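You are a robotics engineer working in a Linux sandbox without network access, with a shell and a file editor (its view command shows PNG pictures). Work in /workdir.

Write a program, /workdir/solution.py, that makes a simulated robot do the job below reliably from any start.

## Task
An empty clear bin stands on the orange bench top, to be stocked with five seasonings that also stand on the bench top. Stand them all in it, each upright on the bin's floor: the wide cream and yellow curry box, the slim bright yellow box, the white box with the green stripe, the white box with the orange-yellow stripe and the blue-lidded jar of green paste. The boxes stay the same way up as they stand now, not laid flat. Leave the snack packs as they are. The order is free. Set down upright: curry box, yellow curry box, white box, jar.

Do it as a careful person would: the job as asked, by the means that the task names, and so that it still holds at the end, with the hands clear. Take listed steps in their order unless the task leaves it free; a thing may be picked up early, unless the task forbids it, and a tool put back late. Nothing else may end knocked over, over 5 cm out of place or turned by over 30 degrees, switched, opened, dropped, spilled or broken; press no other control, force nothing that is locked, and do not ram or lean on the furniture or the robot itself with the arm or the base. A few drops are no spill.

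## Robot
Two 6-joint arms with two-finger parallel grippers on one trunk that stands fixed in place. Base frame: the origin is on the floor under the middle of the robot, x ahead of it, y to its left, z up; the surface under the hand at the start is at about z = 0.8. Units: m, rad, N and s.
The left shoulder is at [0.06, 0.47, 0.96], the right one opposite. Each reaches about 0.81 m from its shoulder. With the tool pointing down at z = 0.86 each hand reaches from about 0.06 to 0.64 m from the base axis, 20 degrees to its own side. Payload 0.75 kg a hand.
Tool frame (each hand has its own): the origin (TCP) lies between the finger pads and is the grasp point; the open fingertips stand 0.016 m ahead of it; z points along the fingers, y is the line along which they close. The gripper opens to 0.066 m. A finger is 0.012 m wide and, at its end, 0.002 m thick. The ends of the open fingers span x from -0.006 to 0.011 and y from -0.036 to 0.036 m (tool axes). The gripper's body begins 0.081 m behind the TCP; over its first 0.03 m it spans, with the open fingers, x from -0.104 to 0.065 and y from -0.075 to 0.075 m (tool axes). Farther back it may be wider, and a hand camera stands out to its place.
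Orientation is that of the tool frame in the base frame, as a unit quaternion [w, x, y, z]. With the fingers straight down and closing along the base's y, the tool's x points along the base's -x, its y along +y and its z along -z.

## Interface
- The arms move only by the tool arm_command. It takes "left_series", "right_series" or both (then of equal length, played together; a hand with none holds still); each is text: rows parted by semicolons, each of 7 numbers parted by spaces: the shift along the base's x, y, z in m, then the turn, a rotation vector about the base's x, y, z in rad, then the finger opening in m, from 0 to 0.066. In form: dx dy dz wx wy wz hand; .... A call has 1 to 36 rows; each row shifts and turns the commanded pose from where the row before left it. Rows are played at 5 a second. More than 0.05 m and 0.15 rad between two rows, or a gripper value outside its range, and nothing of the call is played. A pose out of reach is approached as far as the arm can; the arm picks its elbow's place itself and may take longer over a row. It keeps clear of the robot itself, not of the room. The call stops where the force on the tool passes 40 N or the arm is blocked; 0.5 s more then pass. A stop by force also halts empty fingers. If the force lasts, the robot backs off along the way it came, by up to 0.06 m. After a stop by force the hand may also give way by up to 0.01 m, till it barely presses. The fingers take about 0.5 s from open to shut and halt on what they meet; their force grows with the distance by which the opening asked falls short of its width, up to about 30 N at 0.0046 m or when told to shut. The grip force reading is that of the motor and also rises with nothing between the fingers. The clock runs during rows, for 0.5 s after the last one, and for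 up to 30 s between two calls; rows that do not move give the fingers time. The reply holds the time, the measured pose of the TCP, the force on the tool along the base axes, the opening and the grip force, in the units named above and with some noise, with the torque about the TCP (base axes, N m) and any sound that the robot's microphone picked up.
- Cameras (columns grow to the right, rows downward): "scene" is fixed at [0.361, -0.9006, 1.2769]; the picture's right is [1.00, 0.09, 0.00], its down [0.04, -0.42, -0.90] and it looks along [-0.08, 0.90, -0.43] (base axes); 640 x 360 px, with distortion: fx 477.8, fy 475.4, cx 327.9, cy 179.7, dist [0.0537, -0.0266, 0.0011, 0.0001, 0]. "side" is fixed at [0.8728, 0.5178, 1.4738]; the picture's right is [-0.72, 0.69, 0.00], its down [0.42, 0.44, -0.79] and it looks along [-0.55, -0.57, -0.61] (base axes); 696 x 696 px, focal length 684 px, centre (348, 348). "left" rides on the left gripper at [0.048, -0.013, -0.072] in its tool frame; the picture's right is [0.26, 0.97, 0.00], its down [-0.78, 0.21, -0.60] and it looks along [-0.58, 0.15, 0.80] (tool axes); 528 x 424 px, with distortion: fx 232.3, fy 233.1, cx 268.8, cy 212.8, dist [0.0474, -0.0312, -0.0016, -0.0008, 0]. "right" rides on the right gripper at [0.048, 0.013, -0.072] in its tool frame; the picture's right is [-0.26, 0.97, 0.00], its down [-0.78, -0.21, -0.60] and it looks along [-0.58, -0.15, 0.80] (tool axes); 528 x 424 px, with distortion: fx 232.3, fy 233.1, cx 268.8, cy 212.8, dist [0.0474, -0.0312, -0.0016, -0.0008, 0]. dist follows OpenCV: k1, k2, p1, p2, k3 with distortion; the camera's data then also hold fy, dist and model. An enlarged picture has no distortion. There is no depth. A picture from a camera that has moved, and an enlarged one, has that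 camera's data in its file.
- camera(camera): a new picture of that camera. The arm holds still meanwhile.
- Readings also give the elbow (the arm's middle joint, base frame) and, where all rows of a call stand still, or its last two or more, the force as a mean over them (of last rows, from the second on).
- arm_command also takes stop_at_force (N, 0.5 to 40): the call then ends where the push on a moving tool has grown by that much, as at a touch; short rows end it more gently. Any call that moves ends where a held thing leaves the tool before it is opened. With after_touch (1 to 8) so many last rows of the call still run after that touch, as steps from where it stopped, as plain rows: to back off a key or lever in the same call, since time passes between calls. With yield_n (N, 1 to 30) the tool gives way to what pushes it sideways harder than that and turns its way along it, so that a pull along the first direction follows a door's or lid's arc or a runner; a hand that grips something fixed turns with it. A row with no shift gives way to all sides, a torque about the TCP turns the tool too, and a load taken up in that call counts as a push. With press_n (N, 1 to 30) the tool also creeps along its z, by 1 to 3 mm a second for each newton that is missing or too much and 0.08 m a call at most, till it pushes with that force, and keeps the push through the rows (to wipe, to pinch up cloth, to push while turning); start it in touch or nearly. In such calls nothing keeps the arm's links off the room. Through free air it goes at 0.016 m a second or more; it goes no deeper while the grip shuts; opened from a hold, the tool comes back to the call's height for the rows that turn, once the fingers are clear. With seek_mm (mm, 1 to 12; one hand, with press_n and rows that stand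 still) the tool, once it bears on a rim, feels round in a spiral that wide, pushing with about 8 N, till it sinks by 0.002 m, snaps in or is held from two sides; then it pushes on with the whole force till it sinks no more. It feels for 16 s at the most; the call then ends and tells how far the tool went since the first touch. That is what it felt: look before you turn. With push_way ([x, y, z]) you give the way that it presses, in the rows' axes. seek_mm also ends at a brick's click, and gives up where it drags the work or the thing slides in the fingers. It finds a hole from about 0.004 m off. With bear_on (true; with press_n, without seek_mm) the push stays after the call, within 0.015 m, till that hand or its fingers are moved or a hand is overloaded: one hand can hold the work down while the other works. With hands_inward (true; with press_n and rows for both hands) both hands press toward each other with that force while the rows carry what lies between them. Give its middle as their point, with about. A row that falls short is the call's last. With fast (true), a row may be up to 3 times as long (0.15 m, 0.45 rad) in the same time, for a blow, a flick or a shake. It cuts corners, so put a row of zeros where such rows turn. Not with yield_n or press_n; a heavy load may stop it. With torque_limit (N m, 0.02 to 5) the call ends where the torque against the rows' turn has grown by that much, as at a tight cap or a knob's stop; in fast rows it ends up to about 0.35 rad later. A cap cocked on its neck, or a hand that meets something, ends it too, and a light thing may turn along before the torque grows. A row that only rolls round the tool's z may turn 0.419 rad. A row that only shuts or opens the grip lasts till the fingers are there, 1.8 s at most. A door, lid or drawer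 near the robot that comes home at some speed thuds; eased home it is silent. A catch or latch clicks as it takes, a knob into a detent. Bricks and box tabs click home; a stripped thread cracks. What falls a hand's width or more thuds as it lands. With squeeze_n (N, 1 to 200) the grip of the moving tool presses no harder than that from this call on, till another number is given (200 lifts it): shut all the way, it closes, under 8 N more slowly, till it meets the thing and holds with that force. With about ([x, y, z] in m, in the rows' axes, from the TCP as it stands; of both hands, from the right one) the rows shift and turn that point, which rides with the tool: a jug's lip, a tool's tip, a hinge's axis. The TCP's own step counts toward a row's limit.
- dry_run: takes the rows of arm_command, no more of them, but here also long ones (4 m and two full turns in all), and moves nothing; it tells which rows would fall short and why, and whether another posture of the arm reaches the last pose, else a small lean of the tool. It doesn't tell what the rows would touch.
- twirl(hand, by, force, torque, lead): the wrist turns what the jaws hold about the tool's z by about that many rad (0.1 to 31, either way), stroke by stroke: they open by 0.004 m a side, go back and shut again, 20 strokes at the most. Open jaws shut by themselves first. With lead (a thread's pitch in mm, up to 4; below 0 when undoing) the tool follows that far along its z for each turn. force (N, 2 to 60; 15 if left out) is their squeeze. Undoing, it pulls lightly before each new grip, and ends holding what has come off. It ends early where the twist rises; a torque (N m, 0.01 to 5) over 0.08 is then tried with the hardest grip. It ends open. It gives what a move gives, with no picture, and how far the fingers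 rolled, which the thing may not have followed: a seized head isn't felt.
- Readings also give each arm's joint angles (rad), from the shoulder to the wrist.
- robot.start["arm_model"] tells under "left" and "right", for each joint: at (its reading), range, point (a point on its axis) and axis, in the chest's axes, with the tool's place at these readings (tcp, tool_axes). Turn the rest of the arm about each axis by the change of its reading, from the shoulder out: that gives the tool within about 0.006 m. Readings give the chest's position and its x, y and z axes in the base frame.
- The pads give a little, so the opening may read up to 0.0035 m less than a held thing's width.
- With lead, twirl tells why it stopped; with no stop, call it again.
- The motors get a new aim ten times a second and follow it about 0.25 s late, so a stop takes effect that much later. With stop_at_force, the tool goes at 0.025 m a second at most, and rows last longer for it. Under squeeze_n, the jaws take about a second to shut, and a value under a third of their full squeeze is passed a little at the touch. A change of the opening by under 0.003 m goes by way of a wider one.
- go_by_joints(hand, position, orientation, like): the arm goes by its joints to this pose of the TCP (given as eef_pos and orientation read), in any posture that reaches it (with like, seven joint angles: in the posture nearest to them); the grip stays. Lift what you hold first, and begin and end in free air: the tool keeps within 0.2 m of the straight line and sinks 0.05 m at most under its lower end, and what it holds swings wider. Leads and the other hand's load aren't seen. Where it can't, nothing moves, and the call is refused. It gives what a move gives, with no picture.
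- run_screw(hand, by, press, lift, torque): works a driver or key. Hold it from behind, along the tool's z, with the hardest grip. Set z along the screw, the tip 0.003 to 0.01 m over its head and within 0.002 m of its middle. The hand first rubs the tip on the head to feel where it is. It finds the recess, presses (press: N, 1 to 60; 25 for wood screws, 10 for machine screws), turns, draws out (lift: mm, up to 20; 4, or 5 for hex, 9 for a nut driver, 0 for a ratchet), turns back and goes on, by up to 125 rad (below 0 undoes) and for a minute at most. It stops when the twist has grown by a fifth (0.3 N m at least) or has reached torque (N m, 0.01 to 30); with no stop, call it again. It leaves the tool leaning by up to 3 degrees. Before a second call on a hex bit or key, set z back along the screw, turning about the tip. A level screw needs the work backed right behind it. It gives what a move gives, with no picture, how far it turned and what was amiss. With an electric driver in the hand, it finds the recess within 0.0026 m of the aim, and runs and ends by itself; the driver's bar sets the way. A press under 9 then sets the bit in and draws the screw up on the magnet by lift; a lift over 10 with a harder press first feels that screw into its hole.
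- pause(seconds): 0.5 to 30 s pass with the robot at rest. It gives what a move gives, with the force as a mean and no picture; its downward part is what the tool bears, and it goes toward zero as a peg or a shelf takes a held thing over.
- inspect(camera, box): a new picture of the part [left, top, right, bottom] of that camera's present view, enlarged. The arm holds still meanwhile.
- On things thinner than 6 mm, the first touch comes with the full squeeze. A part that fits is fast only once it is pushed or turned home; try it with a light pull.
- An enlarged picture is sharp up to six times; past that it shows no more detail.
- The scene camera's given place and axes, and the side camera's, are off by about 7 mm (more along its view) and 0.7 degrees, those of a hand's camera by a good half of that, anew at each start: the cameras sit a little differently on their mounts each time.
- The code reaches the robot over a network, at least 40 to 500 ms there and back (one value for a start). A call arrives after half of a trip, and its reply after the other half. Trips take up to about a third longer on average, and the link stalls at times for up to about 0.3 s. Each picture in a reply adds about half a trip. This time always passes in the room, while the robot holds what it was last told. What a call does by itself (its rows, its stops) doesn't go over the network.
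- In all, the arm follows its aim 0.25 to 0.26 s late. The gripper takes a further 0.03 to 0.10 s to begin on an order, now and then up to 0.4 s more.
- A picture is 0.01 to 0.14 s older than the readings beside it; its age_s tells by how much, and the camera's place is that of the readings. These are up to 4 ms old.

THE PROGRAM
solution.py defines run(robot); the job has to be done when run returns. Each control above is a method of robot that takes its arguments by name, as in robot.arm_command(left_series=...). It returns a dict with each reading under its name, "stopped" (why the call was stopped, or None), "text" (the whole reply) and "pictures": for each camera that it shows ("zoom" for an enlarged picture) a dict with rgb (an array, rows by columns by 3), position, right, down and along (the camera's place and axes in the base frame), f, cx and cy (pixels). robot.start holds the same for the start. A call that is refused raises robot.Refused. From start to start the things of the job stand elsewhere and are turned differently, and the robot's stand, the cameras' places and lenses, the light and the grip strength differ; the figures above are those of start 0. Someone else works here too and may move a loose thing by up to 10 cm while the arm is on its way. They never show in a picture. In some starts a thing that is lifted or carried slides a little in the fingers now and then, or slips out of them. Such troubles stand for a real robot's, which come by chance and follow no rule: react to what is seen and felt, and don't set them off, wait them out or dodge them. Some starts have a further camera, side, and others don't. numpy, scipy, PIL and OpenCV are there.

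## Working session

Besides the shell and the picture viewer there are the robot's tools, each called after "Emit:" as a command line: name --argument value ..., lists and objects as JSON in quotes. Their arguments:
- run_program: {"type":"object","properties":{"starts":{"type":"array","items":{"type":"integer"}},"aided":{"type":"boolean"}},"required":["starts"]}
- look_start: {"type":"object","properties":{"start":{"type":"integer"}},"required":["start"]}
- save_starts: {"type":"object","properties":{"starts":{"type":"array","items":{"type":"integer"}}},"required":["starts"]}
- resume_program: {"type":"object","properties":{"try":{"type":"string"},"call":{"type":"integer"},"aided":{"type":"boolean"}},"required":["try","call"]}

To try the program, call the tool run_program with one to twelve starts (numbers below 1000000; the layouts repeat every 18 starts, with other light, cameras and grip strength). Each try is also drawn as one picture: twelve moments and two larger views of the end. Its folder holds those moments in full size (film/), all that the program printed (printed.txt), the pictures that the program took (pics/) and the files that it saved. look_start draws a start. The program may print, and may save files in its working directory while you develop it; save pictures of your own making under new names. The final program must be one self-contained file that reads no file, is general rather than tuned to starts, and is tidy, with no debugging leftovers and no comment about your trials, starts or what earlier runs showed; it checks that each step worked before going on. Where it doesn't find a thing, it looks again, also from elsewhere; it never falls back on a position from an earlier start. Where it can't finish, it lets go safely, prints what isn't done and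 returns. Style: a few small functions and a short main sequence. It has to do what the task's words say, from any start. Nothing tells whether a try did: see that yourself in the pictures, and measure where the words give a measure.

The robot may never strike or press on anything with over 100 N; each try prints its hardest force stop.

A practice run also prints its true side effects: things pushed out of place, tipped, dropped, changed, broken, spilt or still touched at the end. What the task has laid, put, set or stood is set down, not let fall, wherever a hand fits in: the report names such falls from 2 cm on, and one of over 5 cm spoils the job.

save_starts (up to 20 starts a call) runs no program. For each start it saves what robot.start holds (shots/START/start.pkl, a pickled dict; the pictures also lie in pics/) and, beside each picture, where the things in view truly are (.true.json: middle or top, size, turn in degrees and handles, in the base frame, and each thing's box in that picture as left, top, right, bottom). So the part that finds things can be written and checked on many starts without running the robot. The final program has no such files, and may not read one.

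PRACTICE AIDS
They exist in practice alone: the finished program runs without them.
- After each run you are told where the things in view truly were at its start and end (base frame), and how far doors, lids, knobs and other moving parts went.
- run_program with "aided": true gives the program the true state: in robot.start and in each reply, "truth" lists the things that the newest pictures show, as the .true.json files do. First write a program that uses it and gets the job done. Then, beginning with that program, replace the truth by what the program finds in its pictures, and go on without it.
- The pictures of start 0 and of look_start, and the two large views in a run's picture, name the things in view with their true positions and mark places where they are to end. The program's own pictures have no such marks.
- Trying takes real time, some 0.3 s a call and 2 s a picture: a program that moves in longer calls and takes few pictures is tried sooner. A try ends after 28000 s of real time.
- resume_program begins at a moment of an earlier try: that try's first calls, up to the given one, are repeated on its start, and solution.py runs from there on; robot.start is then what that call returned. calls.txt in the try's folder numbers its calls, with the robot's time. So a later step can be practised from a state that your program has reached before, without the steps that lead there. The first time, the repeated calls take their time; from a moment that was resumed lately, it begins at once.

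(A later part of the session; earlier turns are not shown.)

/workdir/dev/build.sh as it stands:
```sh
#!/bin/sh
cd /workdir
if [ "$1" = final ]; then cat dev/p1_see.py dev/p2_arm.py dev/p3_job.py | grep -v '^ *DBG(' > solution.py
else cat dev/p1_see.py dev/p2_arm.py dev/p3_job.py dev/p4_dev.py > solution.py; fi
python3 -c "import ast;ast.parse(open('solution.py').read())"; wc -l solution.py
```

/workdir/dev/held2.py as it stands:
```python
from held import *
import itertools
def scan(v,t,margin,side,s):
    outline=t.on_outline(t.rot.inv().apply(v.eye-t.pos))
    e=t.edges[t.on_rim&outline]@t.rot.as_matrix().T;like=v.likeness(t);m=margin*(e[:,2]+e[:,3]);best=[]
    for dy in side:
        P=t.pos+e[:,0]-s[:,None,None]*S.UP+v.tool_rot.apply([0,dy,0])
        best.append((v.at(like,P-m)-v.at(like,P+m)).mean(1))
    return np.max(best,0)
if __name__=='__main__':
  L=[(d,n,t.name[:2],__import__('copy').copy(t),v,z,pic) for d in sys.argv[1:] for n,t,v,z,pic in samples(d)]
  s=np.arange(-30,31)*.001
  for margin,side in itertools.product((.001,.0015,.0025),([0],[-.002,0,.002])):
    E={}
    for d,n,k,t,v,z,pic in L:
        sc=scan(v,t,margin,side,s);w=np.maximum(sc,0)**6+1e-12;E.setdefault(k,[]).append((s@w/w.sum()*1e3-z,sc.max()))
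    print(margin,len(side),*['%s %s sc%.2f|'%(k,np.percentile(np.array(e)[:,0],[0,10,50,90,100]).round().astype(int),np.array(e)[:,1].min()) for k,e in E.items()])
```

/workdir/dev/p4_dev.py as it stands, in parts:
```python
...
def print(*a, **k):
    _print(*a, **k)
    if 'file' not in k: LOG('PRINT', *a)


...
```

View /workdir/runs/021_start70720/film.png

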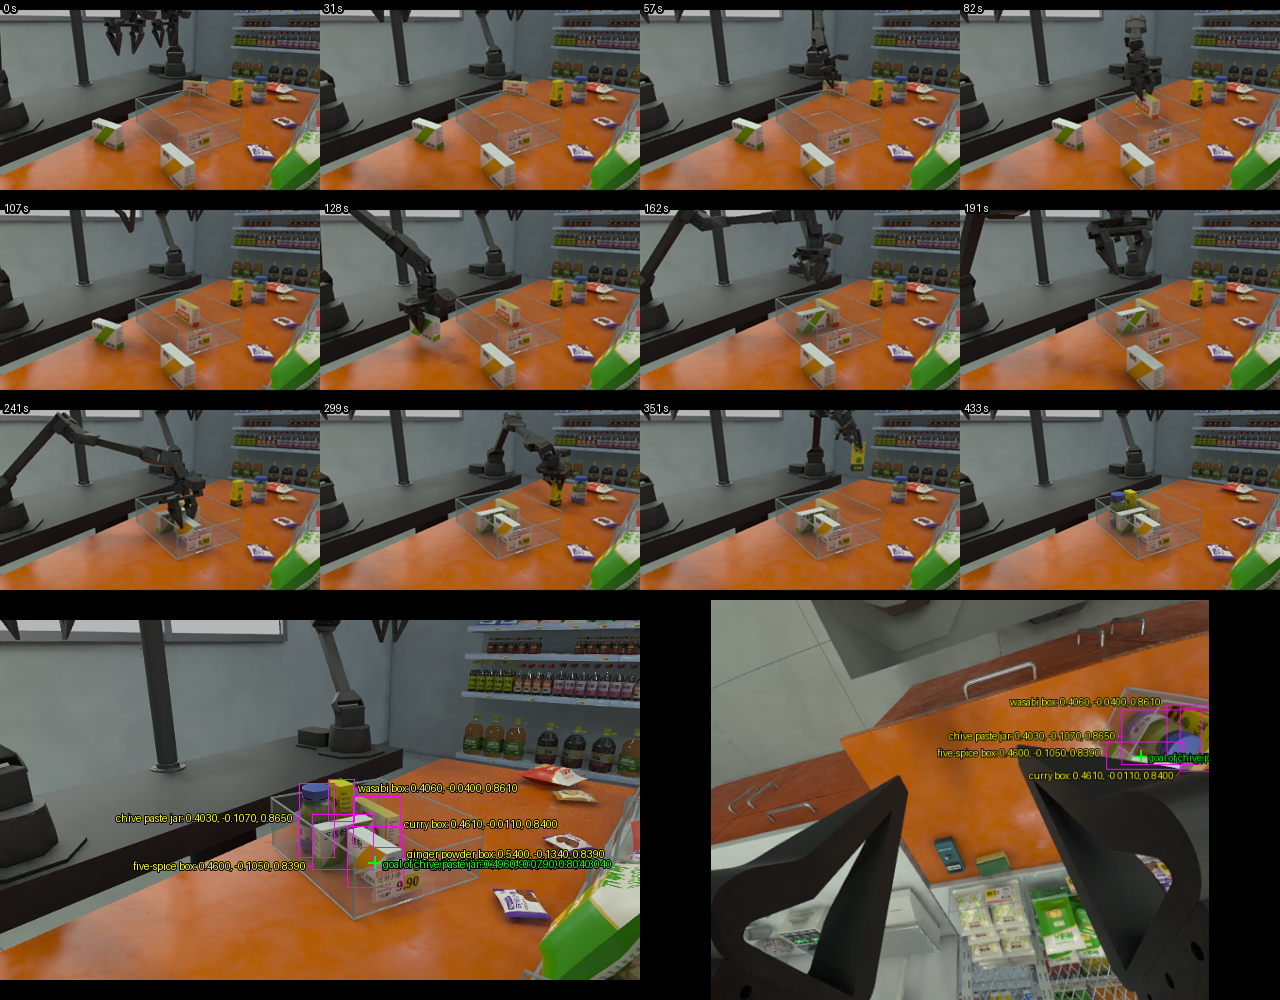

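Emit:
run_program --starts '[3601,14042,25203,36364,47525,58686,169847,281008,392169,503330,614491,925652]'

```text
start 3601: the program ran to its end; ended at 392 s after 233 calls; force stops 0; side effects: none; picture: runs/022_start3601/film.png
truly, at the start (base frame, m): curry box middle [0.417, 0.144, 0.836], turned -15.0 degrees; empty bin top [0.359, -0.038, 0.804], turned 91.0 degrees; wasabi box middle [0.533, 0.28, 0.857], turned 149.0 degrees; five-spice box middle [0.349, -0.414, 0.835], turned -164.0 degrees; ginger powder box middle [0.379, -0.322, 0.835], turned 138.0 degrees; chive paste jar middle [0.436, 0.293, 0.861], turned -160.0 degrees; empty bin middle [0.359, -0.038, 0.85], turned 91.0 degrees; cocoa biscuit pack middle [0.699, -0.122, 0.81], turned 34.0 degrees; cocoa biscuit pack middle [0.704, 0.14, 0.81], turned -124.0 degrees
truly, at the end (base frame, m): curry box middle [0.409, -0.004, 0.84], turned 1.0 degrees; empty bin top [0.359, -0.038, 0.804], turned 91.0 degrees; wasabi box middle [0.312, -0.113, 0.861], turned -179.0 degrees; five-spice box middle [0.397, -0.083, 0.839], turned -89.0 degrees; ginger powder box middle [0.294, -0.05, 0.839], turned -179.0 degrees; chive paste jar middle [0.284, 0.022, 0.865], turned 97.0 degrees
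truly, parts that move: left bench drawer slides from 0 (shut) to 380 (open) mm: 0 at the start, 0 to 0 on the way, 0 at the end; scan key slides from 0 (shut) to 2 (open) mm: -0 at the start, -0 to -0 on the way, -0 at the end; right bench drawer slides from 0 (shut) to 380 (open) mm: 0 at the start, 0 to 0 on the way, 0 at the end
All five stand in the bin.

start 14042: the program ran to its end; ended at 397 s after 218 calls; force stops 0; side effects: none; picture: runs/022_start14042/film.png
truly, at the start (base frame, m): curry box middle [0.332, 0.323, 0.836], turned -83.0 degrees; empty bin top [0.356, -0.04, 0.804], turned -2.0 degrees; wasabi box middle [0.543, 0.152, 0.857], turned 61.0 degrees; five-spice box middle [0.363, -0.295, 0.835], turned 94.0 degrees; ginger powder box middle [0.492, -0.27, 0.835], turned -26.0 degrees; chive paste jar middle [0.459, 0.325, 0.861], turned -69.0 degrees; empty bin middle [0.356, -0.04, 0.85], turned -2.0 degrees; cocoa biscuit pack middle [0.699, -0.122, 0.81], turned 34.0 degrees
truly, at the end (base frame, m): curry box middle [0.387, -0.005, 0.84], turned -2.0 degrees; empty bin top [0.356, -0.04, 0.804], turned -2.0 degrees; wasabi box middle [0.382, 0.048, 0.861], turned -2.0 degrees; five-spice box middle [0.305, -0.087, 0.839], turned -1.0 degrees; ginger powder box middle [0.39, -0.092, 0.839], turned 88.0 degrees; chive paste jar middle [0.299, 0.049, 0.865], turned 4.0 degrees
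truly, parts that move: left bench drawer slides from 0 (shut) to 380 (open) mm: 0 at the start, 0 to 0 on the way, 0 at the end; right bench drawer slides from 0 (shut) to 380 (open) mm: 0 at the start, 0 to 0 on the way, 0 at the end
All five stand in the bin.

start 25203: the program ran to its end; ended at 525 s after 330 calls; force stops 0; side effects: none; picture: runs/022_start25203/film.png
truly, at the start (base frame, m): curry box middle [0.316, 0.071, 0.836], turned -4.0 degrees; empty bin top [0.359, -0.183, 0.804], turned -6.0 degrees; wasabi box middle [0.578, 0.126, 0.857], turned -100.0 degrees; five-spice box middle [0.318, -0.429, 0.835], turned -118.0 degrees; ginger powder box middle [0.553, -0.325, 0.835], turned 65.0 degrees; chive paste jar middle [0.383, 0.218, 0.861], turned -38.0 degrees; empty bin middle [0.359, -0.183, 0.85], turned -6.0 degrees; cocoa biscuit pack middle [0.704, 0.09, 0.81], turned -124.0 degrees; cocoa biscuit pack middle [0.699, -0.172, 0.81], turned 34.0 degrees
truly, at the end (base frame, m): curry box middle [0.386, -0.147, 0.84], turned -6.0 degrees; empty bin top [0.359, -0.183, 0.804], turned -6.0 degrees; wasabi box middle [0.375, -0.097, 0.861], turned 174.0 degrees; five-spice box middle [0.39, -0.238, 0.839], turned -96.0 degrees; ginger powder box middle [0.306, -0.227, 0.839], turned -6.0 degrees; chive paste jar middle [0.293, -0.086, 0.865], turned -60.0 degrees; empty bin middle [0.359, -0.183, 0.85], turned -6.0 degrees
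truly, parts that move: left bench drawer slides from 0 (shut) to 380 (open) mm: 0 at the start, 0 to 0 on the way, 0 at the end; right bench drawer slides from 0 (shut) to 380 (open) mm: 0 at the start, 0 to 0 on the way, 0 at the end
Step given up: the first white box slipped out
Step given up: the jar slipped out
Step given up: the jar slid to the fingertips
Step given up: the jar slipped out
All five stand in the bin.

start 36364: the program ran to its end; ended at 420 s after 234 calls; force stops 0; side effects: none; picture: runs/022_start36364/film.png
truly, at the start (base frame, m): curry box middle [0.336, 0.168, 0.836], turned 137.0 degrees; empty bin top [0.394, -0.043, 0.804], turned 83.0 degrees; wasabi box middle [0.49, 0.172, 0.857], turned -30.0 degrees; five-spice box middle [0.253, -0.367, 0.835], turned 91.0 degrees; ginger powder box middle [0.419, -0.401, 0.835], turned 120.0 degrees; chive paste jar middle [0.374, 0.417, 0.861], turned -109.0 degrees; empty bin middle [0.394, -0.043, 0.85], turned 83.0 degrees; cocoa biscuit pack middle [0.704, 0.14, 0.81], turned -124.0 degrees; cocoa biscuit pack middle [0.699, -0.122, 0.81], turned 34.0 degrees
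truly, at the end (base frame, m): curry box middle [0.351, -0.001, 0.84], turned 172.0 degrees; empty bin top [0.394, -0.043, 0.804], turned 83.0 degrees; wasabi box middle [0.357, 0.048, 0.861], turned -8.0 degrees; five-spice box middle [0.337, -0.084, 0.839], turned 82.0 degrees; ginger powder box middle [0.448, -0.084, 0.839], turned 173.0 degrees; chive paste jar middle [0.464, 0.011, 0.865], turned 169.0 degrees
truly, parts that move: left bench drawer slides from 0 (shut) to 380 (open) mm: 0 at the start, 0 to 0 on the way, 0 at the end; right bench drawer slides from 0 (shut) to 380 (open) mm: 0 at the start, 0 to 0 on the way, 0 at the end; scan key slides from 0 (shut) to 2 (open) mm: -0 at the start, -0 to -0 on the way, -0 at the end
All five stand in the bin.

start 47525: the program ran to its end; ended at 373 s after 250 calls; force stops 0; side effects: none; picture: runs/022_start47525/film.png
truly, at the start (base frame, m): curry box middle [0.262, 0.154, 0.836], turned 134.0 degrees; empty bin top [0.423, -0.072, 0.804], turned 87.0 degrees; wasabi box middle [0.523, 0.126, 0.857], turned -51.0 degrees; five-spice box middle [0.34, -0.419, 0.835], turned -140.0 degrees; ginger powder box middle [0.569, -0.36, 0.835], turned -104.0 degrees; chive paste jar middle [0.534, 0.317, 0.861], turned -131.0 degrees; empty bin middle [0.423, -0.072, 0.85], turned 87.0 degrees; cocoa biscuit pack middle [0.699, -0.172, 0.81], turned 34.0 degrees; right bench drawer middle [0.42, -0.45, 0.645], slid to 0.0 (shut 0.0, open 0.38)
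truly, at the end (base frame, m): curry box middle [0.365, -0.034, 0.84], turned 87.0 degrees; empty bin top [0.423, -0.072, 0.804], turned 87.0 degrees; wasabi box middle [0.428, -0.026, 0.861], turned -4.0 degrees; five-spice box middle [0.446, -0.104, 0.839], turned 177.0 degrees; ginger powder box middle [0.477, -0.027, 0.839], turned -93.0 degrees; chive paste jar middle [0.343, -0.142, 0.865], turned 106.0 degrees
truly, parts that move: right bench drawer slides from 0 (shut) to 380 (open) mm: 0 at the start, 0 to 0 on the way, 0 at the end; left bench drawer slides from 0 (shut) to 380 (open) mm: 0 at the start, 0 to 0 on the way, 0 at the end; scan key slides from 0 (shut) to 2 (open) mm: -0 at the start, -0 to -0 on the way, -0 at the end
All five stand in the bin.

start 58686: the program ran to its end; ended at 403 s after 262 calls; force stops 0; side effects: none; picture: runs/022_start58686/film.png
truly, at the start (base frame, m): curry box middle [0.379, 0.174, 0.836], turned -62.0 degrees; empty bin top [0.439, -0.108, 0.804], turned -1.0 degrees; wasabi box middle [0.48, 0.2, 0.857], turned -104.0 degrees; five-spice box middle [0.284, -0.391, 0.835], turned 14.0 degrees; ginger powder box middle [0.414, -0.346, 0.835], turned -58.0 degrees; chive paste jar middle [0.389, 0.38, 0.861], turned 105.0 degrees; empty bin middle [0.439, -0.108, 0.85], turned -1.0 degrees; left bench drawer middle [0.42, 0.28, 0.645], slid to 0.0 (shut 0.0, open 0.38); cocoa biscuit pack middle [0.704, 0.14, 0.81], turned -124.0 degrees
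truly, at the end (base frame, m): curry box middle [0.393, -0.046, 0.84], turned -91.0 degrees; empty bin top [0.439, -0.108, 0.804], turned -1.0 degrees; wasabi box middle [0.453, -0.023, 0.861], turned -91.0 degrees; five-spice box middle [0.488, -0.155, 0.839], turned -2.0 degrees; ginger powder box middle [0.473, -0.072, 0.839], turned -2.0 degrees; chive paste jar middle [0.378, -0.155, 0.865], turned 29.0 degrees
truly, parts that move: left bench drawer slides from 0 (shut) to 380 (open) mm: 0 at the start, 0 to 0 on the way, 0 at the end; right bench drawer slides from 0 (shut) to 380 (open) mm: 0 at the start, 0 to 0 on the way, 0 at the end; scan key slides from 0 (shut) to 2 (open) mm: -0 at the start, -0 to -0 on the way, -0 at the end
Step given up: the slim yellow box slid to the fingertips
All five stand in the bin.

start 169847: the program ran to its end; ended at 350 s after 228 calls; force stops 0; side effects: none; picture: runs/022_start169847/film.png
truly, at the start (base frame, m): curry box middle [0.293, 0.272, 0.836], turned 25.0 degrees; empty bin top [0.362, -0.071, 0.804], turned -99.0 degrees; wasabi box middle [0.462, 0.188, 0.857], turned 174.0 degrees; five-spice box middle [0.275, -0.307, 0.835], turned -34.0 degrees; ginger powder box middle [0.367, -0.319, 0.835], turned -80.0 degrees; chive paste jar middle [0.38, 0.177, 0.861], turned 128.0 degrees; empty bin middle [0.362, -0.071, 0.85], turned -99.0 degrees; cocoa biscuit pack middle [0.704, 0.09, 0.81], turned -124.0 degrees
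truly, at the end (base frame, m): curry box middle [0.319, -0.101, 0.84], turned -99.0 degrees; empty bin top [0.362, -0.071, 0.804], turned -98.0 degrees; wasabi box middle [0.351, 0.003, 0.861], turned 81.0 degrees; five-spice box middle [0.417, -0.029, 0.839], turned 82.0 degrees; ginger powder box middle [0.403, -0.111, 0.839], turned 171.0 degrees; chive paste jar middle [0.285, 0.004, 0.865], turned 150.0 degrees
truly, parts that move: left bench drawer slides from 0 (shut) to 380 (open) mm: 0 at the start, 0 to 0 on the way, 0 at the end; right bench drawer slides from 0 (shut) to 380 (open) mm: 0 at the start, 0 to 0 on the way, 0 at the end
All five stand in the bin.

start 281008: the program ran to its end; ended at 376 s after 259 calls; force stops 0; side effects: none; picture: runs/022_start281008/film.png
truly, at the start (base frame, m): curry box middle [0.262, 0.233, 0.836], turned 122.0 degrees; empty bin top [0.365, -0.042, 0.804], turned 176.0 degrees; wasabi box middle [0.363, 0.263, 0.857], turned -138.0 degrees; five-spice box middle [0.282, -0.345, 0.835], turned -139.0 degrees; ginger powder box middle [0.372, -0.29, 0.835], turned 88.0 degrees; chive paste jar middle [0.516, 0.248, 0.861], turned 128.0 degrees; empty bin middle [0.365, -0.042, 0.85], turned 176.0 degrees; left bench drawer middle [0.42, 0.28, 0.645], slid to 0.0 (shut 0.0, open 0.38); cocoa biscuit pack middle [0.704, 0.14, 0.81], turned -124.0 degrees
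truly, at the end (base frame, m): curry box middle [0.336, 0.009, 0.84], turned 85.0 degrees; empty bin top [0.365, -0.042, 0.804], turned 176.0 degrees; wasabi box middle [0.409, 0.047, 0.861], turned 85.0 degrees; five-spice box middle [0.371, -0.104, 0.839], turned -94.0 degrees; ginger powder box middle [0.413, -0.022, 0.839], turned 176.0 degrees; chive paste jar middle [0.3, -0.098, 0.865], turned 82.0 degrees
truly, parts that move: left bench drawer slides from 0 (shut) to 380 (open) mm: 0 at the start, 0 to 0 on the way, 0 at the end; right bench drawer slides from 0 (shut) to 380 (open) mm: 0 at the start, 0 to 0 on the way, 0 at the end
Step given up: the jar is not where it was
Step given up: the jar is not where it was
All five stand in the bin.

start 392169: the program ran to its end; ended at 373 s after 219 calls; force stops 0; side effects: none; picture: runs/022_start392169/film.png
truly, at the start (base frame, m): curry box middle [0.316, 0.071, 0.836], turned -3.0 degrees; empty bin top [0.359, -0.183, 0.804], turned -6.0 degrees; wasabi box middle [0.578, 0.126, 0.857], turned -100.0 degrees; five-spice box middle [0.318, -0.429, 0.835], turned -118.0 degrees; ginger powder box middle [0.553, -0.325, 0.835], turned 66.0 degrees; chive paste jar middle [0.383, 0.218, 0.861], turned -38.0 degrees; empty bin middle [0.359, -0.183, 0.85], turned -6.0 degrees; cocoa biscuit pack middle [0.704, 0.09, 0.81], turned -124.0 degrees
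truly, at the end (base frame, m): curry box middle [0.386, -0.147, 0.84], turned -6.0 degrees; empty bin top [0.359, -0.183, 0.804], turned -6.0 degrees; wasabi box middle [0.378, -0.096, 0.861], turned 174.0 degrees; five-spice box middle [0.389, -0.238, 0.839], turned -96.0 degrees; ginger powder box middle [0.306, -0.225, 0.839], turned -6.0 degrees; chive paste jar middle [0.308, -0.086, 0.865], turned -88.0 degrees; empty bin middle [0.359, -0.183, 0.85], turned -6.0 degrees
truly, parts that move: left bench drawer slides from 0 (shut) to 380 (open) mm: 0 at the start, 0 to 0 on the way, 0 at the end
All five stand in the bin.

start 503330: the program ran to its end; ended at 353 s after 226 calls; force stops 0; side effects: none; picture: runs/022_start503330/film.png
truly, at the start (base frame, m): curry box middle [0.281, 0.194, 0.836], turned 171.0 degrees; empty bin top [0.44, 0.002, 0.804], turned -90.0 degrees; wasabi box middle [0.482, 0.179, 0.857], turned -115.0 degrees; five-spice box middle [0.392, -0.206, 0.835], turned -65.0 degrees; ginger powder box middle [0.563, -0.187, 0.835], turned -58.0 degrees; chive paste jar middle [0.351, 0.457, 0.861], turned 84.0 degrees; empty bin middle [0.44, 0.002, 0.85], turned -90.0 degrees; cocoa biscuit pack middle [0.699, -0.072, 0.81], turned 34.0 degrees; cocoa biscuit pack middle [0.704, 0.19, 0.81], turned -124.0 degrees
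truly, at the end (base frame, m): curry box middle [0.467, 0.036, 0.84], turned 180.0 degrees; empty bin top [0.44, 0.002, 0.804], turned -90.0 degrees; wasabi box middle [0.38, -0.072, 0.861], turned -90.0 degrees; five-spice box middle [0.464, -0.046, 0.839], turned -89.0 degrees; ginger powder box middle [0.375, -0.006, 0.839], turned 180.0 degrees; chive paste jar middle [0.354, 0.063, 0.865], turned -53.0 degrees
truly, parts that move: left bench drawer slides from 0 (shut) to 380 (open) mm: 0 at the start, 0 to 0 on the way, 0 at the end
All five stand in the bin.

start 614491: the program ran to its end; ended at 498 s after 267 calls; force stops 0; side effects: none; picture: runs/022_start614491/film.png
truly, at the start (base frame, m): curry box middle [0.334, 0.299, 0.836], turned 87.0 degrees; empty bin top [0.344, -0.007, 0.804], turned 95.0 degrees; wasabi box middle [0.522, 0.24, 0.857], turned 66.0 degrees; five-spice box middle [0.268, -0.359, 0.835], turned -71.0 degrees; ginger powder box middle [0.415, -0.389, 0.835], turned -158.0 degrees; chive paste jar middle [0.485, 0.322, 0.861], turned 153.0 degrees; empty bin middle [0.344, -0.007, 0.85], turned 95.0 degrees; cocoa biscuit pack middle [0.699, -0.072, 0.81], turned 34.0 degrees; right bench drawer middle [0.419, -0.35, 0.645], slid to 0.0 (shut 0.0, open 0.38)
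truly, at the end (base frame, m): curry box middle [0.38, 0.031, 0.84], turned -175.0 degrees; empty bin top [0.344, -0.007, 0.804], turned 95.0 degrees; wasabi box middle [0.301, -0.083, 0.861], turned -86.0 degrees; five-spice box middle [0.381, -0.05, 0.839], turned -86.0 degrees; ginger powder box middle [0.28, -0.024, 0.839], turned -176.0 degrees; chive paste jar middle [0.265, 0.049, 0.865], turned 97.0 degrees
truly, parts that move: right bench drawer slides from 0 (shut) to 380 (open) mm: 0 at the start, 0 to 0 on the way, 0 at the end; left bench drawer slides from 0 (shut) to 380 (open) mm: 0 at the start, 0 to 0 on the way, 0 at the end; scan key slides from 0 (shut) to 2 (open) mm: -0 at the start, -0 to -0 on the way, -0 at the end
Step given up: the slim yellow box slid to the fingertips
All five stand in the bin.

start 925652: the program ran to its end; ended at 415 s after 273 calls; force stops 0; side effects: none; picture: runs/022_start925652/film.png
truly, at the start (base frame, m): curry box middle [0.332, 0.323, 0.836], turned -83.0 degrees; empty bin top [0.356, -0.04, 0.804], turned -2.0 degrees; wasabi box middle [0.543, 0.152, 0.857], turned 61.0 degrees; five-spice box middle [0.363, -0.295, 0.835], turned 94.0 degrees; ginger powder box middle [0.492, -0.27, 0.835], turned -26.0 degrees; chive paste jar middle [0.459, 0.325, 0.861], turned -69.0 degrees; empty bin middle [0.356, -0.04, 0.85], turned -2.0 degrees; cocoa biscuit pack middle [0.699, -0.122, 0.81], turned 34.0 degrees
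truly, at the end (base frame, m): curry box middle [0.398, -0.004, 0.84], turned -2.0 degrees; empty bin top [0.356, -0.04, 0.804], turned -2.0 degrees; wasabi box middle [0.383, 0.047, 0.861], turned -2.0 degrees; five-spice box middle [0.304, -0.087, 0.839], turned -1.0 degrees; ginger powder box middle [0.39, -0.091, 0.839], turned 89.0 degrees; chive paste jar middle [0.298, 0.049, 0.865], turned 5.0 degrees
truly, parts that move: left bench drawer slides from 0 (shut) to 380 (open) mm: 0 at the start, 0 to 0 on the way, 0 at the end; scan key slides from 0 (shut) to 2 (open) mm: -0 at the start, -0 to -0 on the way, -0 at the end
Step given up: the first white box slid to the fingertips
All five stand in the bin.
```

```bash
cd /workdir; cmp solution.py runs/022_start925652/solution.py && echo same; python3 - <<'E'
import glob, numpy as np
from PIL import Image, ImageDraw
order=[3601,14042,25203,36364,47525,58686,169847,281008,392169,503330,614491,925652]
W,H=426,240
m=Image.new('RGB',(W*3,H*4))
for i,s in enumerate(order):
    f=sorted(glob.glob(f'runs/022_start{s}/film/*.png'))[-1]
    im=Image.open(f).convert('RGB'); w,h=im.size
    im=im.crop((w*0.25,h*0.15,w*0.92,h*0.82)).resize((W,H),Image.LANCZOS)
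    ImageDraw.Draw(im).text((4,4),str(s),fill='yellow')
    m.paste(im,(i%3*W,i//3*H))
m.save('dev/ends22.png')
E
ls runs/022_start58686/pics | tr '\n' ' ' | sed 's/[0-9]*_[a-z]*.json //g' | cut -c1-1200
```

```text
same
000_left.png 000_right.png 000_scene.png 000_side.png 001_left.png 007_left.png 009_left.png 012_left.png 014_left.png 015_right.png 020_right.png 023_right.png 026_right.png 028_right.png 037_left.png 040_left.png 048_left.png 050_left.png 052_left.png 054_left.png 071_left.png 079_right.png 085_right.png 088_right.png 096_right.png 098_right.png 100_right.png 102_right.png 119_right.png 123_right.png 129_right.png 133_right.png 140_right.png 142_right.png 144_right.png 146_right.png 163_right.png 167_right.png 173_left.png 177_left.png 180_left.png 187_left.png 189_left.png 191_left.png 204_left.png 208_left.png 211_right.png 216_left.png 220_left.png 223_left.png 232_left.png 234_left.png 236_left.png 238_left.png 253_left.png 259_left.png 262_left.png 268_left.png 270_left.png 272_left.png 274_left.png 291_left.png 297_right.png 
```

View /workdir/dev/ends22.png

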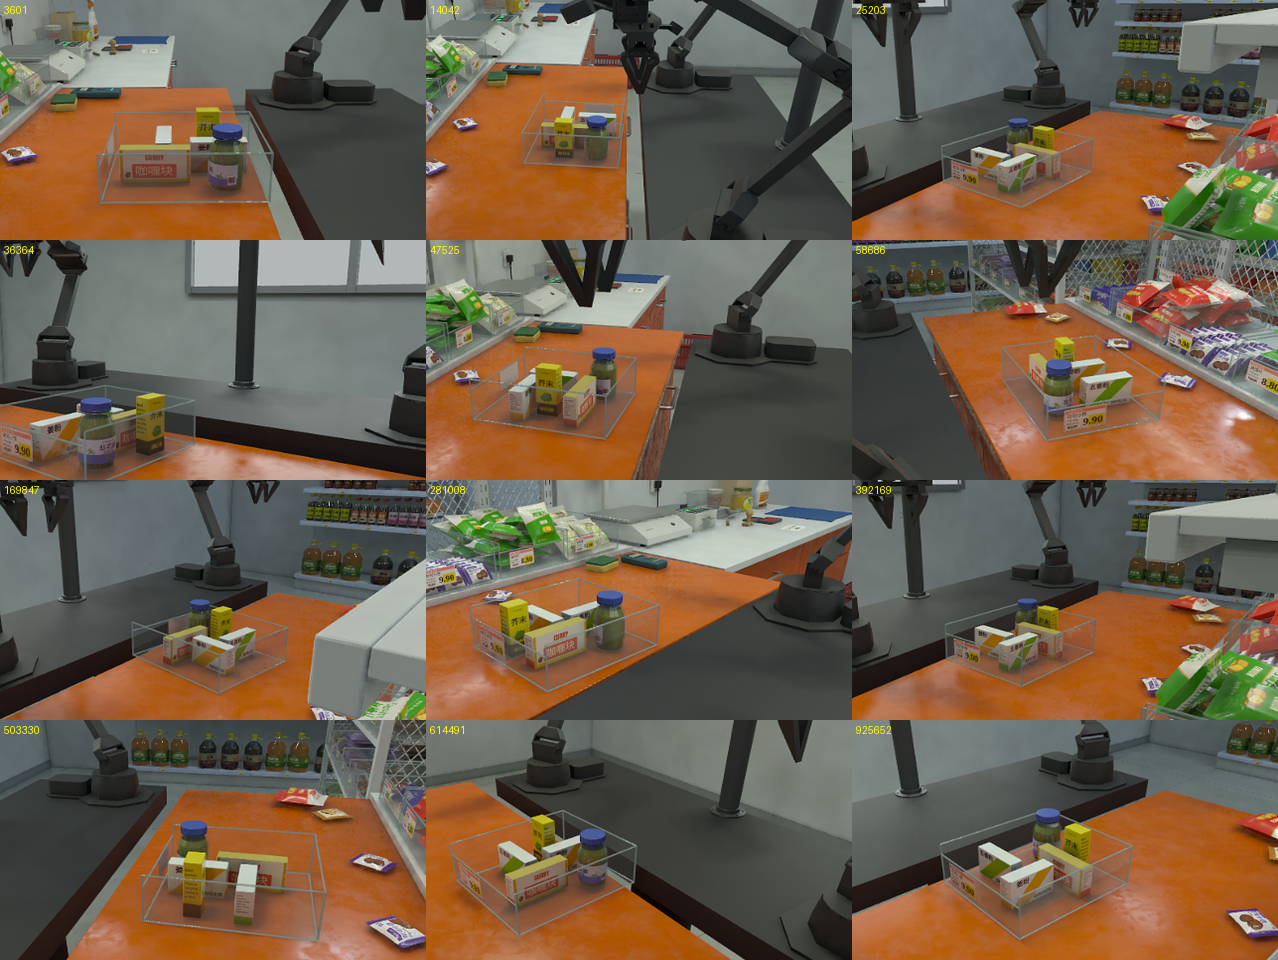

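```bash
cd /workdir; python3 - <<'E'
import glob, os, re
from PIL import Image, ImageDraw
runs=['021_start70720','022_start25203','022_start58686','022_start614491','022_start925652']
for r in runs:
    ns=[(int(os.path.basename(f)[:3]),os.path.basename(f)[4]) for f in sorted(glob.glob(f'runs/{r}/pics/*.png')) if not os.path.basename(f).startswith('000')]
    print(r,' '.join(f'{n}{h}' for n,h in ns[10:]))
E
```

```text
021_start70720 33l 36l 43l 45l 47l 49l 68l 76r 82r 86r 94r 96r 98r 100r 116r 124r 134r 141r 152r 154r 159r 168r 174r 176r 178r 180r 197r 201r 206l 211l 214l 224l 227l 229l 241l 248r 254l 259l 262l 270l 272l 274l 276l 293l 298l 301l 307l 309l 311l 313l 330l
022_start25203 44r 55r 65r 67r 69r 71r 89r 96r 101r 108r 117r 120r 123l 129r 132r 139r 141r 143r 146r 162r 168r 173r 180r 182r 184r 186r 202r 210l 215l 218l 225l 227l 229l 231l 247l 252l 256l 261l 270r 273l 275l 278l 283l 288l 294l 298r 302l 306l 310l 315l 318l 320l 325r 328l 330l 335l 339l 345l 347l 349l 351l 366l
022_start58686 37l 40l 48l 50l 52l 54l 71l 79r 85r 88r 96r 98r 100r 102r 119r 123r 129r 133r 140r 142r 144r 146r 163r 167r 173l 177l 180l 187l 189l 191l 204l 208l 211r 216l 220l 223l 232l 234l 236l 238l 253l 259l 262l 268l 270l 272l 274l 291l 297r
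022_start614491 40l 44l 52l 54l 56l 59l 77l 86r 93r 98r 105r 107r 109r 111r 128r 135r 139r 146r 148r 150r 152r 168r 177l 180l 184l 187l 195l 197l 199l 201l 216l 221l 226l 229l 237l 239l 242l 244l 260l 262l 268l 272l 277l 279l 281l 283l 300l 305r
022_start925652 35l 38l 46l 48l 50l 52l 70l 80r 86r 89r 103r 105r 108r 110r 123r 127r 129r 132l 139r 143r 150r 152r 154r 157r 172r 176r 182r 186r 192r 194r 197r 199r 213r 218r 223l 227l 231l 237l 239l 241l 243l 260l 263l 268l 279l 281l 284l 286l 302l 306r
```

```bash
cd /workdir; python3 - <<'E'
import glob
from PIL import Image, ImageDraw
sets=[('021_start70720',[224,227,229,276]),('022_start25203',[315,318,320,351]),('022_start58686',[187,189,191,238]),('022_start614491',[195,199,201,244]),('022_start925652',[103,105,110,157])]
W,H=300,240
m=Image.new('RGB',(W*4,H*len(sets)))
for i,(r,ns) in enumerate(sets):
    for j,n in enumerate(ns):
        f=glob.glob(f'runs/{r}/pics/{n:03d}_*.png')[0]
        im=Image.open(f).convert('RGB').crop((110,60,460,340)).resize((W,H),Image.LANCZOS)
        ImageDraw.Draw(im).text((4,4),f'{r[9:]} #{n}',fill='cyan')
        m.paste(im,(j*W,i*H))
m.save('dev/slid22.png')
E
```

```text
(no output)
```

View /workdir/dev/slid22.png

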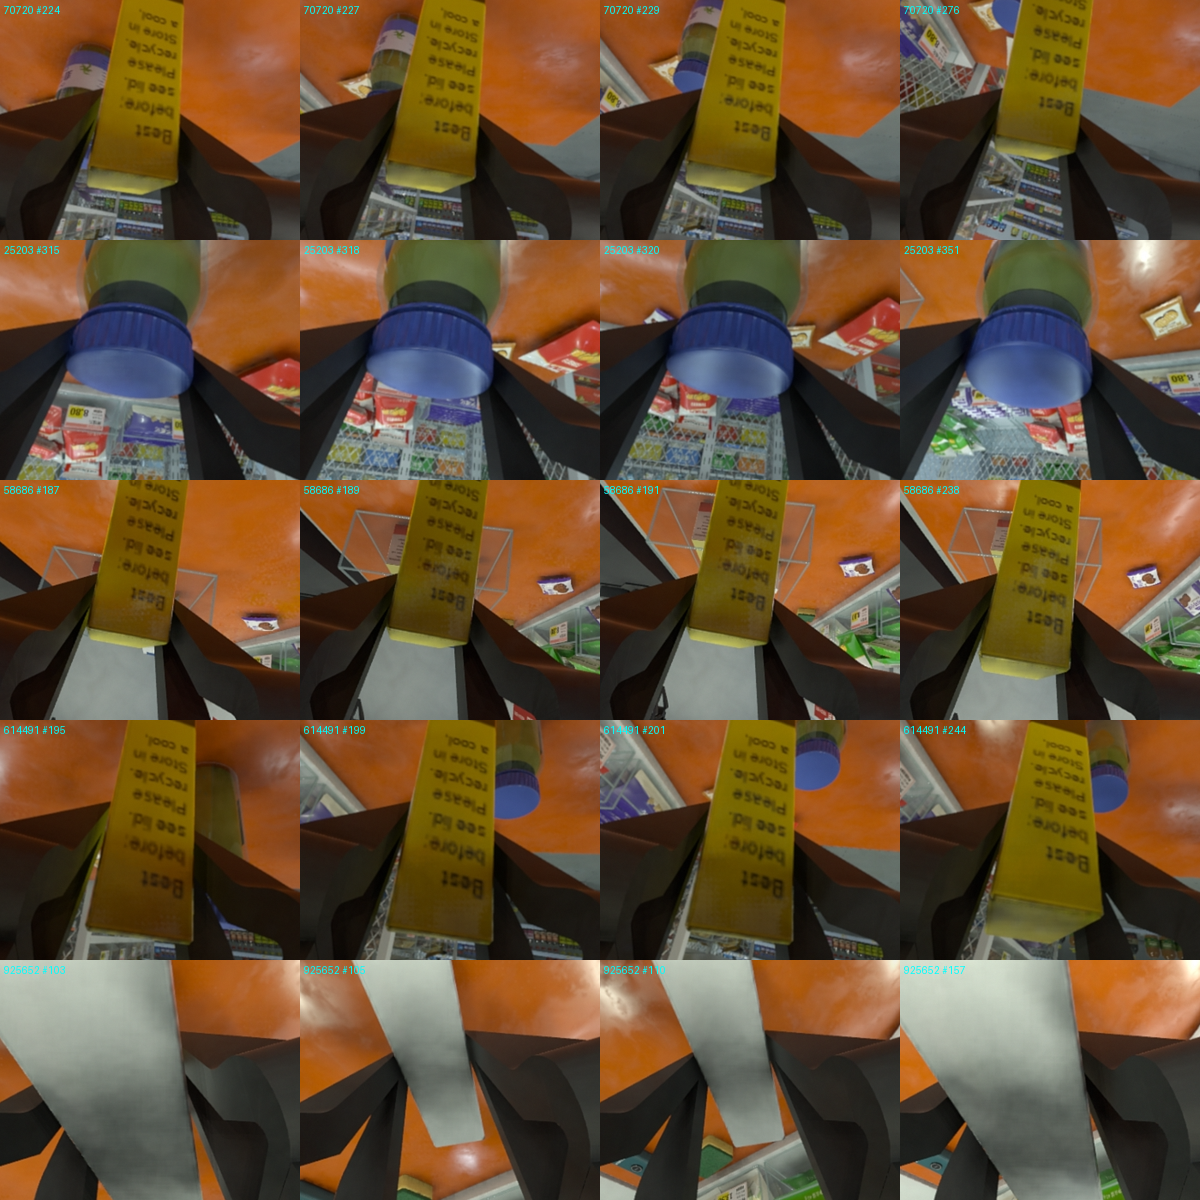

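```bash
cd /workdir; cat dev/replay.py; echo ------; cat dev/held3.py | head -60; dev/build.sh
```

```text
"""Replays the pictures of a logged run through the present perception code."""
import os;os.environ['OMP_NUM_THREADS']=os.environ['OPENBLAS_NUM_THREADS']='1'
import sys;sys.path[:0]=['/workdir','/workdir/dev']
import pickle,re,types,copy,numpy as np,cv2
import solution as S
from mont import *
cv2.setNumThreads(1)
def replay(d,hook=None,upto=10**9,pre=None):
    st,C=pickle.load(open(f'/workdir/runs/{d}/log.pkl','rb'));txt=open(f'/workdir/runs/{d}/log.txt').read()
    W=S.World(types.SimpleNamespace(start=st));H={h.name:h for h in W.hands};S.SPY[0]=types.SimpleNamespace(calls=[]);S.TRUTH.clear()
    for h,m in zip(W.hands,re.findall(r'shift (.*)',txt)):
        if m!='None': h.camera_shift=np.array(m.strip('[]').split(),float)/1e3
    done=0;plan=None
    def advance(n):
        nonlocal done
        for nm,k,r in C[done:n]:
            S.TRUTH.update({t['name']:t for t in r.get('truth') or [] if 'centre' in t})
            if nm=='arm_command': H['left' if 'left_series' in k else 'right'].read(r)
        done=max(done,n)
    last=0
    for l in txt.split('\n'):
        if m:=re.match(r'  #(\d+)',l): last=int(m[1])
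        elif m:=re.match(r'plan (..) (.) l(-?\d+) d(\d+) b(\d+) t(\d+)',l): plan=m
        elif l.strip()=='== set_down' and not any(h.held for h in W.hands):
            advance(last);h=H['left' if plan[2]=='l' else 'right'];h.held=[t for t in W.goods if t.name[:2]==plan[1]][0]
            h.grip=S.Grip(np.radians(int(plan[3])),int(plan[4])/1e3,int(plan[5])/1e3,np.radians(int(plan[6])));h.carry_along()
        elif l.startswith('== let_go') or 'slipped' in l:
            try: advance(last)
            except S.Interrupted: pass
            for h in W.hands:
                if t:=h.held:
                    h.held=None;W.put(t,*t.pos[:2],t.yaw)
                    if 'slipped' in l: t.pos=None
        if l.startswith('PRINT Step given up') and not d.startswith('008'): W.doubt()
        if m:=re.match(r'see #(\d+)',l):
            n=int(m[1])
            if n>upto: break
            if C[n-1][1]['camera']=='scene': continue
            advance(n);cam=C[n-1][1]['camera'];pic=C[n-1][2]['pictures'][cam];v=S.View(H[cam],pic);v.n=n
            if pre: pre(W,v)
            seen=W.observe(v)
            if hook: hook(W,v,seen)
    return W
if __name__=='__main__':
    d=sys.argv[1];ns=[int(a) for a in sys.argv[2:]];ims=[]
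    def hook(W,v,seen):
        if not ns or v.n in ns: print(v.n,v.hand.name[0],' '.join(S.err(t) for t in seen))
        if v.n in ns: ims.append(overlay(v.pic,v,seen,1,424))
    def pre(W,v):
        S.DBG=(lambda *a:print('   ',*a) if a[5]>.45 else None) if v.n in ns else (lambda *a:None)
        if v.n in ns:
            v.others=[t for t in W.goods if t.pos is not None]
            print('  ev',*['%s%s'%(t.name[:2],np.round(W.try_out(v,t,(8,5,3,2)),2)) for t in W.standing()])
    replay(d,hook,max(ns) if ns else 10**9,pre)
    if ims: montage(ims,'/workdir/dev/m.png',3,1,ns)
------
from held2 import *
import copy
ims=[];tags=[];s=np.arange(-30,31)*.001
for d in sys.argv[1:]:
    done=set()
    for n,t,v,z,pic in samples(d):
        sc=scan(v,t,.0015,[0],s);w=np.maximum(sc,0)**6+1e-12;e=s@w/w.sum()*1e3-z
        if abs(e)>6.5 and t.name not in done:
            done.add(t.name);ims+=[overlay(pic,v,[t],1,424),np.uint8(v.likeness(t)*255)];tags+=['%s #%d e%d z%d l%d d%d'%(d[4:],n,e,z,np.degrees(v.hand.grip.lean),v.hand.grip.depth*1e3),'']
montage(ims[:16],'dev/m.png',4,.7,tags)
1165 solution.py
```

Emit:
run_program --starts '[70720,58686,614491,25203,925652]' --aided true

```text
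start 70720: the program ran to its end; ended at 468 s after 322 calls; force stops 0; side effects: none; picture: runs/023_start70720/film.png
truly, at the start (base frame, m): curry box middle [0.315, 0.296, 0.836], turned 18.0 degrees; empty bin top [0.496, -0.079, 0.804], turned 68.0 degrees; wasabi box middle [0.539, 0.274, 0.857], turned -106.0 degrees; five-spice box middle [0.358, -0.298, 0.835], turned -177.0 degrees; ginger powder box middle [0.624, -0.306, 0.835], turned -21.0 degrees; chive paste jar middle [0.602, 0.373, 0.861], turned 50.0 degrees; empty bin middle [0.496, -0.079, 0.85], turned 68.0 degrees
truly, at the end (base frame, m): curry box middle [0.46, -0.012, 0.84], turned -23.0 degrees; empty bin top [0.496, -0.079, 0.804], turned 68.0 degrees; wasabi box middle [0.402, -0.051, 0.861], turned 158.0 degrees; five-spice box middle [0.461, -0.102, 0.839], turned -112.0 degrees; ginger powder box middle [0.54, -0.135, 0.839], turned -22.0 degrees; chive paste jar middle [0.397, -0.113, 0.865], turned -45.0 degrees
truly, parts that move: left bench drawer slides from 0 (shut) to 380 (open) mm: 0 at the start, 0 to 0 on the way, 0 at the end; right bench drawer slides from 0 (shut) to 380 (open) mm: 0 at the start, 0 to 0 on the way, 0 at the end; scan key slides from 0 (shut) to 2 (open) mm: -0 at the start, -0 to -0 on the way, -0 at the end
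Step given up: the second white box slid to the fingertips
Step given up: the jar slid to the fingertips
Step given up: the jar slipped out
All five stand in the bin.

start 58686: the program ran to its end; ended at 346 s after 226 calls; force stops 0; side effects: none; picture: runs/023_start58686/film.png
truly, at the start (base frame, m): curry box middle [0.379, 0.174, 0.836], turned -62.0 degrees; empty bin top [0.439, -0.108, 0.804], turned -1.0 degrees; wasabi box middle [0.48, 0.2, 0.857], turned -104.0 degrees; five-spice box middle [0.284, -0.391, 0.835], turned 14.0 degrees; ginger powder box middle [0.414, -0.346, 0.835], turned -58.0 degrees; chive paste jar middle [0.389, 0.38, 0.861], turned 105.0 degrees; empty bin middle [0.439, -0.108, 0.85], turned -1.0 degrees; left bench drawer middle [0.42, 0.28, 0.645], slid to 0.0 (shut 0.0, open 0.38); cocoa biscuit pack middle [0.704, 0.14, 0.81], turned -124.0 degrees
truly, at the end (base frame, m): curry box middle [0.393, -0.049, 0.84], turned -91.0 degrees; empty bin top [0.439, -0.108, 0.804], turned -1.0 degrees; wasabi box middle [0.453, -0.009, 0.861], turned -91.0 degrees; five-spice box middle [0.487, -0.156, 0.839], turned -2.0 degrees; ginger powder box middle [0.475, -0.07, 0.839], turned -1.0 degrees; chive paste jar middle [0.378, -0.157, 0.865], turned 28.0 degrees
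truly, parts that move: left bench drawer slides from 0 (shut) to 380 (open) mm: 0 at the start, 0 to 0 on the way, 0 at the end; right bench drawer slides from 0 (shut) to 380 (open) mm: 0 at the start, 0 to 0 on the way, 0 at the end; scan key slides from 0 (shut) to 2 (open) mm: -0 at the start, -0 to -0 on the way, -0 at the end
All five stand in the bin.

start 614491: the program ran to its end; ended at 448 s after 239 calls; force stops 0; side effects: none; picture: runs/023_start614491/film.png
truly, at the start (base frame, m): curry box middle [0.334, 0.299, 0.836], turned 87.0 degrees; empty bin top [0.344, -0.007, 0.804], turned 95.0 degrees; wasabi box middle [0.522, 0.24, 0.857], turned 66.0 degrees; five-spice box middle [0.268, -0.359, 0.835], turned -71.0 degrees; ginger powder box middle [0.415, -0.389, 0.835], turned -158.0 degrees; chive paste jar middle [0.485, 0.322, 0.861], turned 153.0 degrees; empty bin middle [0.344, -0.007, 0.85], turned 95.0 degrees; cocoa biscuit pack middle [0.699, -0.072, 0.81], turned 34.0 degrees; right bench drawer middle [0.419, -0.35, 0.645], slid to 0.0 (shut 0.0, open 0.38)
truly, at the end (base frame, m): curry box middle [0.379, 0.031, 0.84], turned -175.0 degrees; empty bin top [0.344, -0.007, 0.804], turned 95.0 degrees; wasabi box middle [0.301, -0.083, 0.861], turned -85.0 degrees; five-spice box middle [0.395, -0.049, 0.839], turned -85.0 degrees; ginger powder box middle [0.282, -0.024, 0.839], turned -176.0 degrees; chive paste jar middle [0.264, 0.049, 0.865], turned 97.0 degrees
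truly, parts that move: right bench drawer slides from 0 (shut) to 380 (open) mm: 0 at the start, 0 to 0 on the way, 0 at the end; left bench drawer slides from 0 (shut) to 380 (open) mm: 0 at the start, 0 to 0 on the way, 0 at the end; scan key slides from 0 (shut) to 2 (open) mm: -0 at the start, -0 to -0 on the way, -0 at the end
All five stand in the bin.

start 25203: the program ran to its end; ended at 375 s after 226 calls; force stops 0; side effects: none; picture: runs/023_start25203/film.png
truly, at the start (base frame, m): curry box middle [0.316, 0.071, 0.836], turned -4.0 degrees; empty bin top [0.359, -0.183, 0.804], turned -6.0 degrees; wasabi box middle [0.578, 0.126, 0.857], turned -100.0 degrees; five-spice box middle [0.318, -0.429, 0.835], turned -118.0 degrees; ginger powder box middle [0.553, -0.325, 0.835], turned 65.0 degrees; chive paste jar middle [0.383, 0.218, 0.861], turned -38.0 degrees; empty bin middle [0.359, -0.183, 0.85], turned -6.0 degrees; cocoa biscuit pack middle [0.704, 0.09, 0.81], turned -124.0 degrees; cocoa biscuit pack middle [0.699, -0.172, 0.81], turned 34.0 degrees
truly, at the end (base frame, m): curry box middle [0.385, -0.148, 0.84], turned -6.0 degrees; empty bin top [0.359, -0.183, 0.804], turned -6.0 degrees; wasabi box middle [0.375, -0.099, 0.861], turned 174.0 degrees; five-spice box middle [0.39, -0.238, 0.839], turned -96.0 degrees; ginger powder box middle [0.308, -0.226, 0.839], turned -6.0 degrees; chive paste jar middle [0.294, -0.085, 0.865], turned -88.0 degrees; empty bin middle [0.359, -0.183, 0.85], turned -6.0 degrees
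truly, parts that move: left bench drawer slides from 0 (shut) to 380 (open) mm: 0 at the start, 0 to 0 on the way, 0 at the end; right bench drawer slides from 0 (shut) to 380 (open) mm: 0 at the start, 0 to 0 on the way, 0 at the end
All five stand in the bin.

start 925652: the program ran to its end; ended at 337 s after 216 calls; force stops 0; side effects: none; picture: runs/023_start925652/film.png
truly, at the start (base frame, m): curry box middle [0.332, 0.323, 0.836], turned -83.0 degrees; empty bin top [0.356, -0.04, 0.804], turned -2.0 degrees; wasabi box middle [0.543, 0.152, 0.857], turned 61.0 degrees; five-spice box middle [0.363, -0.295, 0.835], turned 94.0 degrees; ginger powder box middle [0.492, -0.27, 0.835], turned -26.0 degrees; chive paste jar middle [0.459, 0.325, 0.861], turned -69.0 degrees; empty bin middle [0.356, -0.04, 0.85], turned -2.0 degrees; cocoa biscuit pack middle [0.699, -0.122, 0.81], turned 34.0 degrees
truly, at the end (base frame, m): curry box middle [0.397, -0.004, 0.84], turned -2.0 degrees; empty bin top [0.356, -0.04, 0.804], turned -2.0 degrees; wasabi box middle [0.385, 0.051, 0.861], turned -2.0 degrees; five-spice box middle [0.303, -0.089, 0.839], turned -1.0 degrees; ginger powder box middle [0.388, -0.092, 0.839], turned 89.0 degrees; chive paste jar middle [0.301, 0.048, 0.865], turned 5.0 degrees
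truly, parts that move: left bench drawer slides from 0 (shut) to 380 (open) mm: 0 at the start, 0 to 0 on the way, 0 at the end; scan key slides from 0 (shut) to 2 (open) mm: -0 at the start, -0 to -0 on the way, -0 at the end
All five stand in the bin.
```

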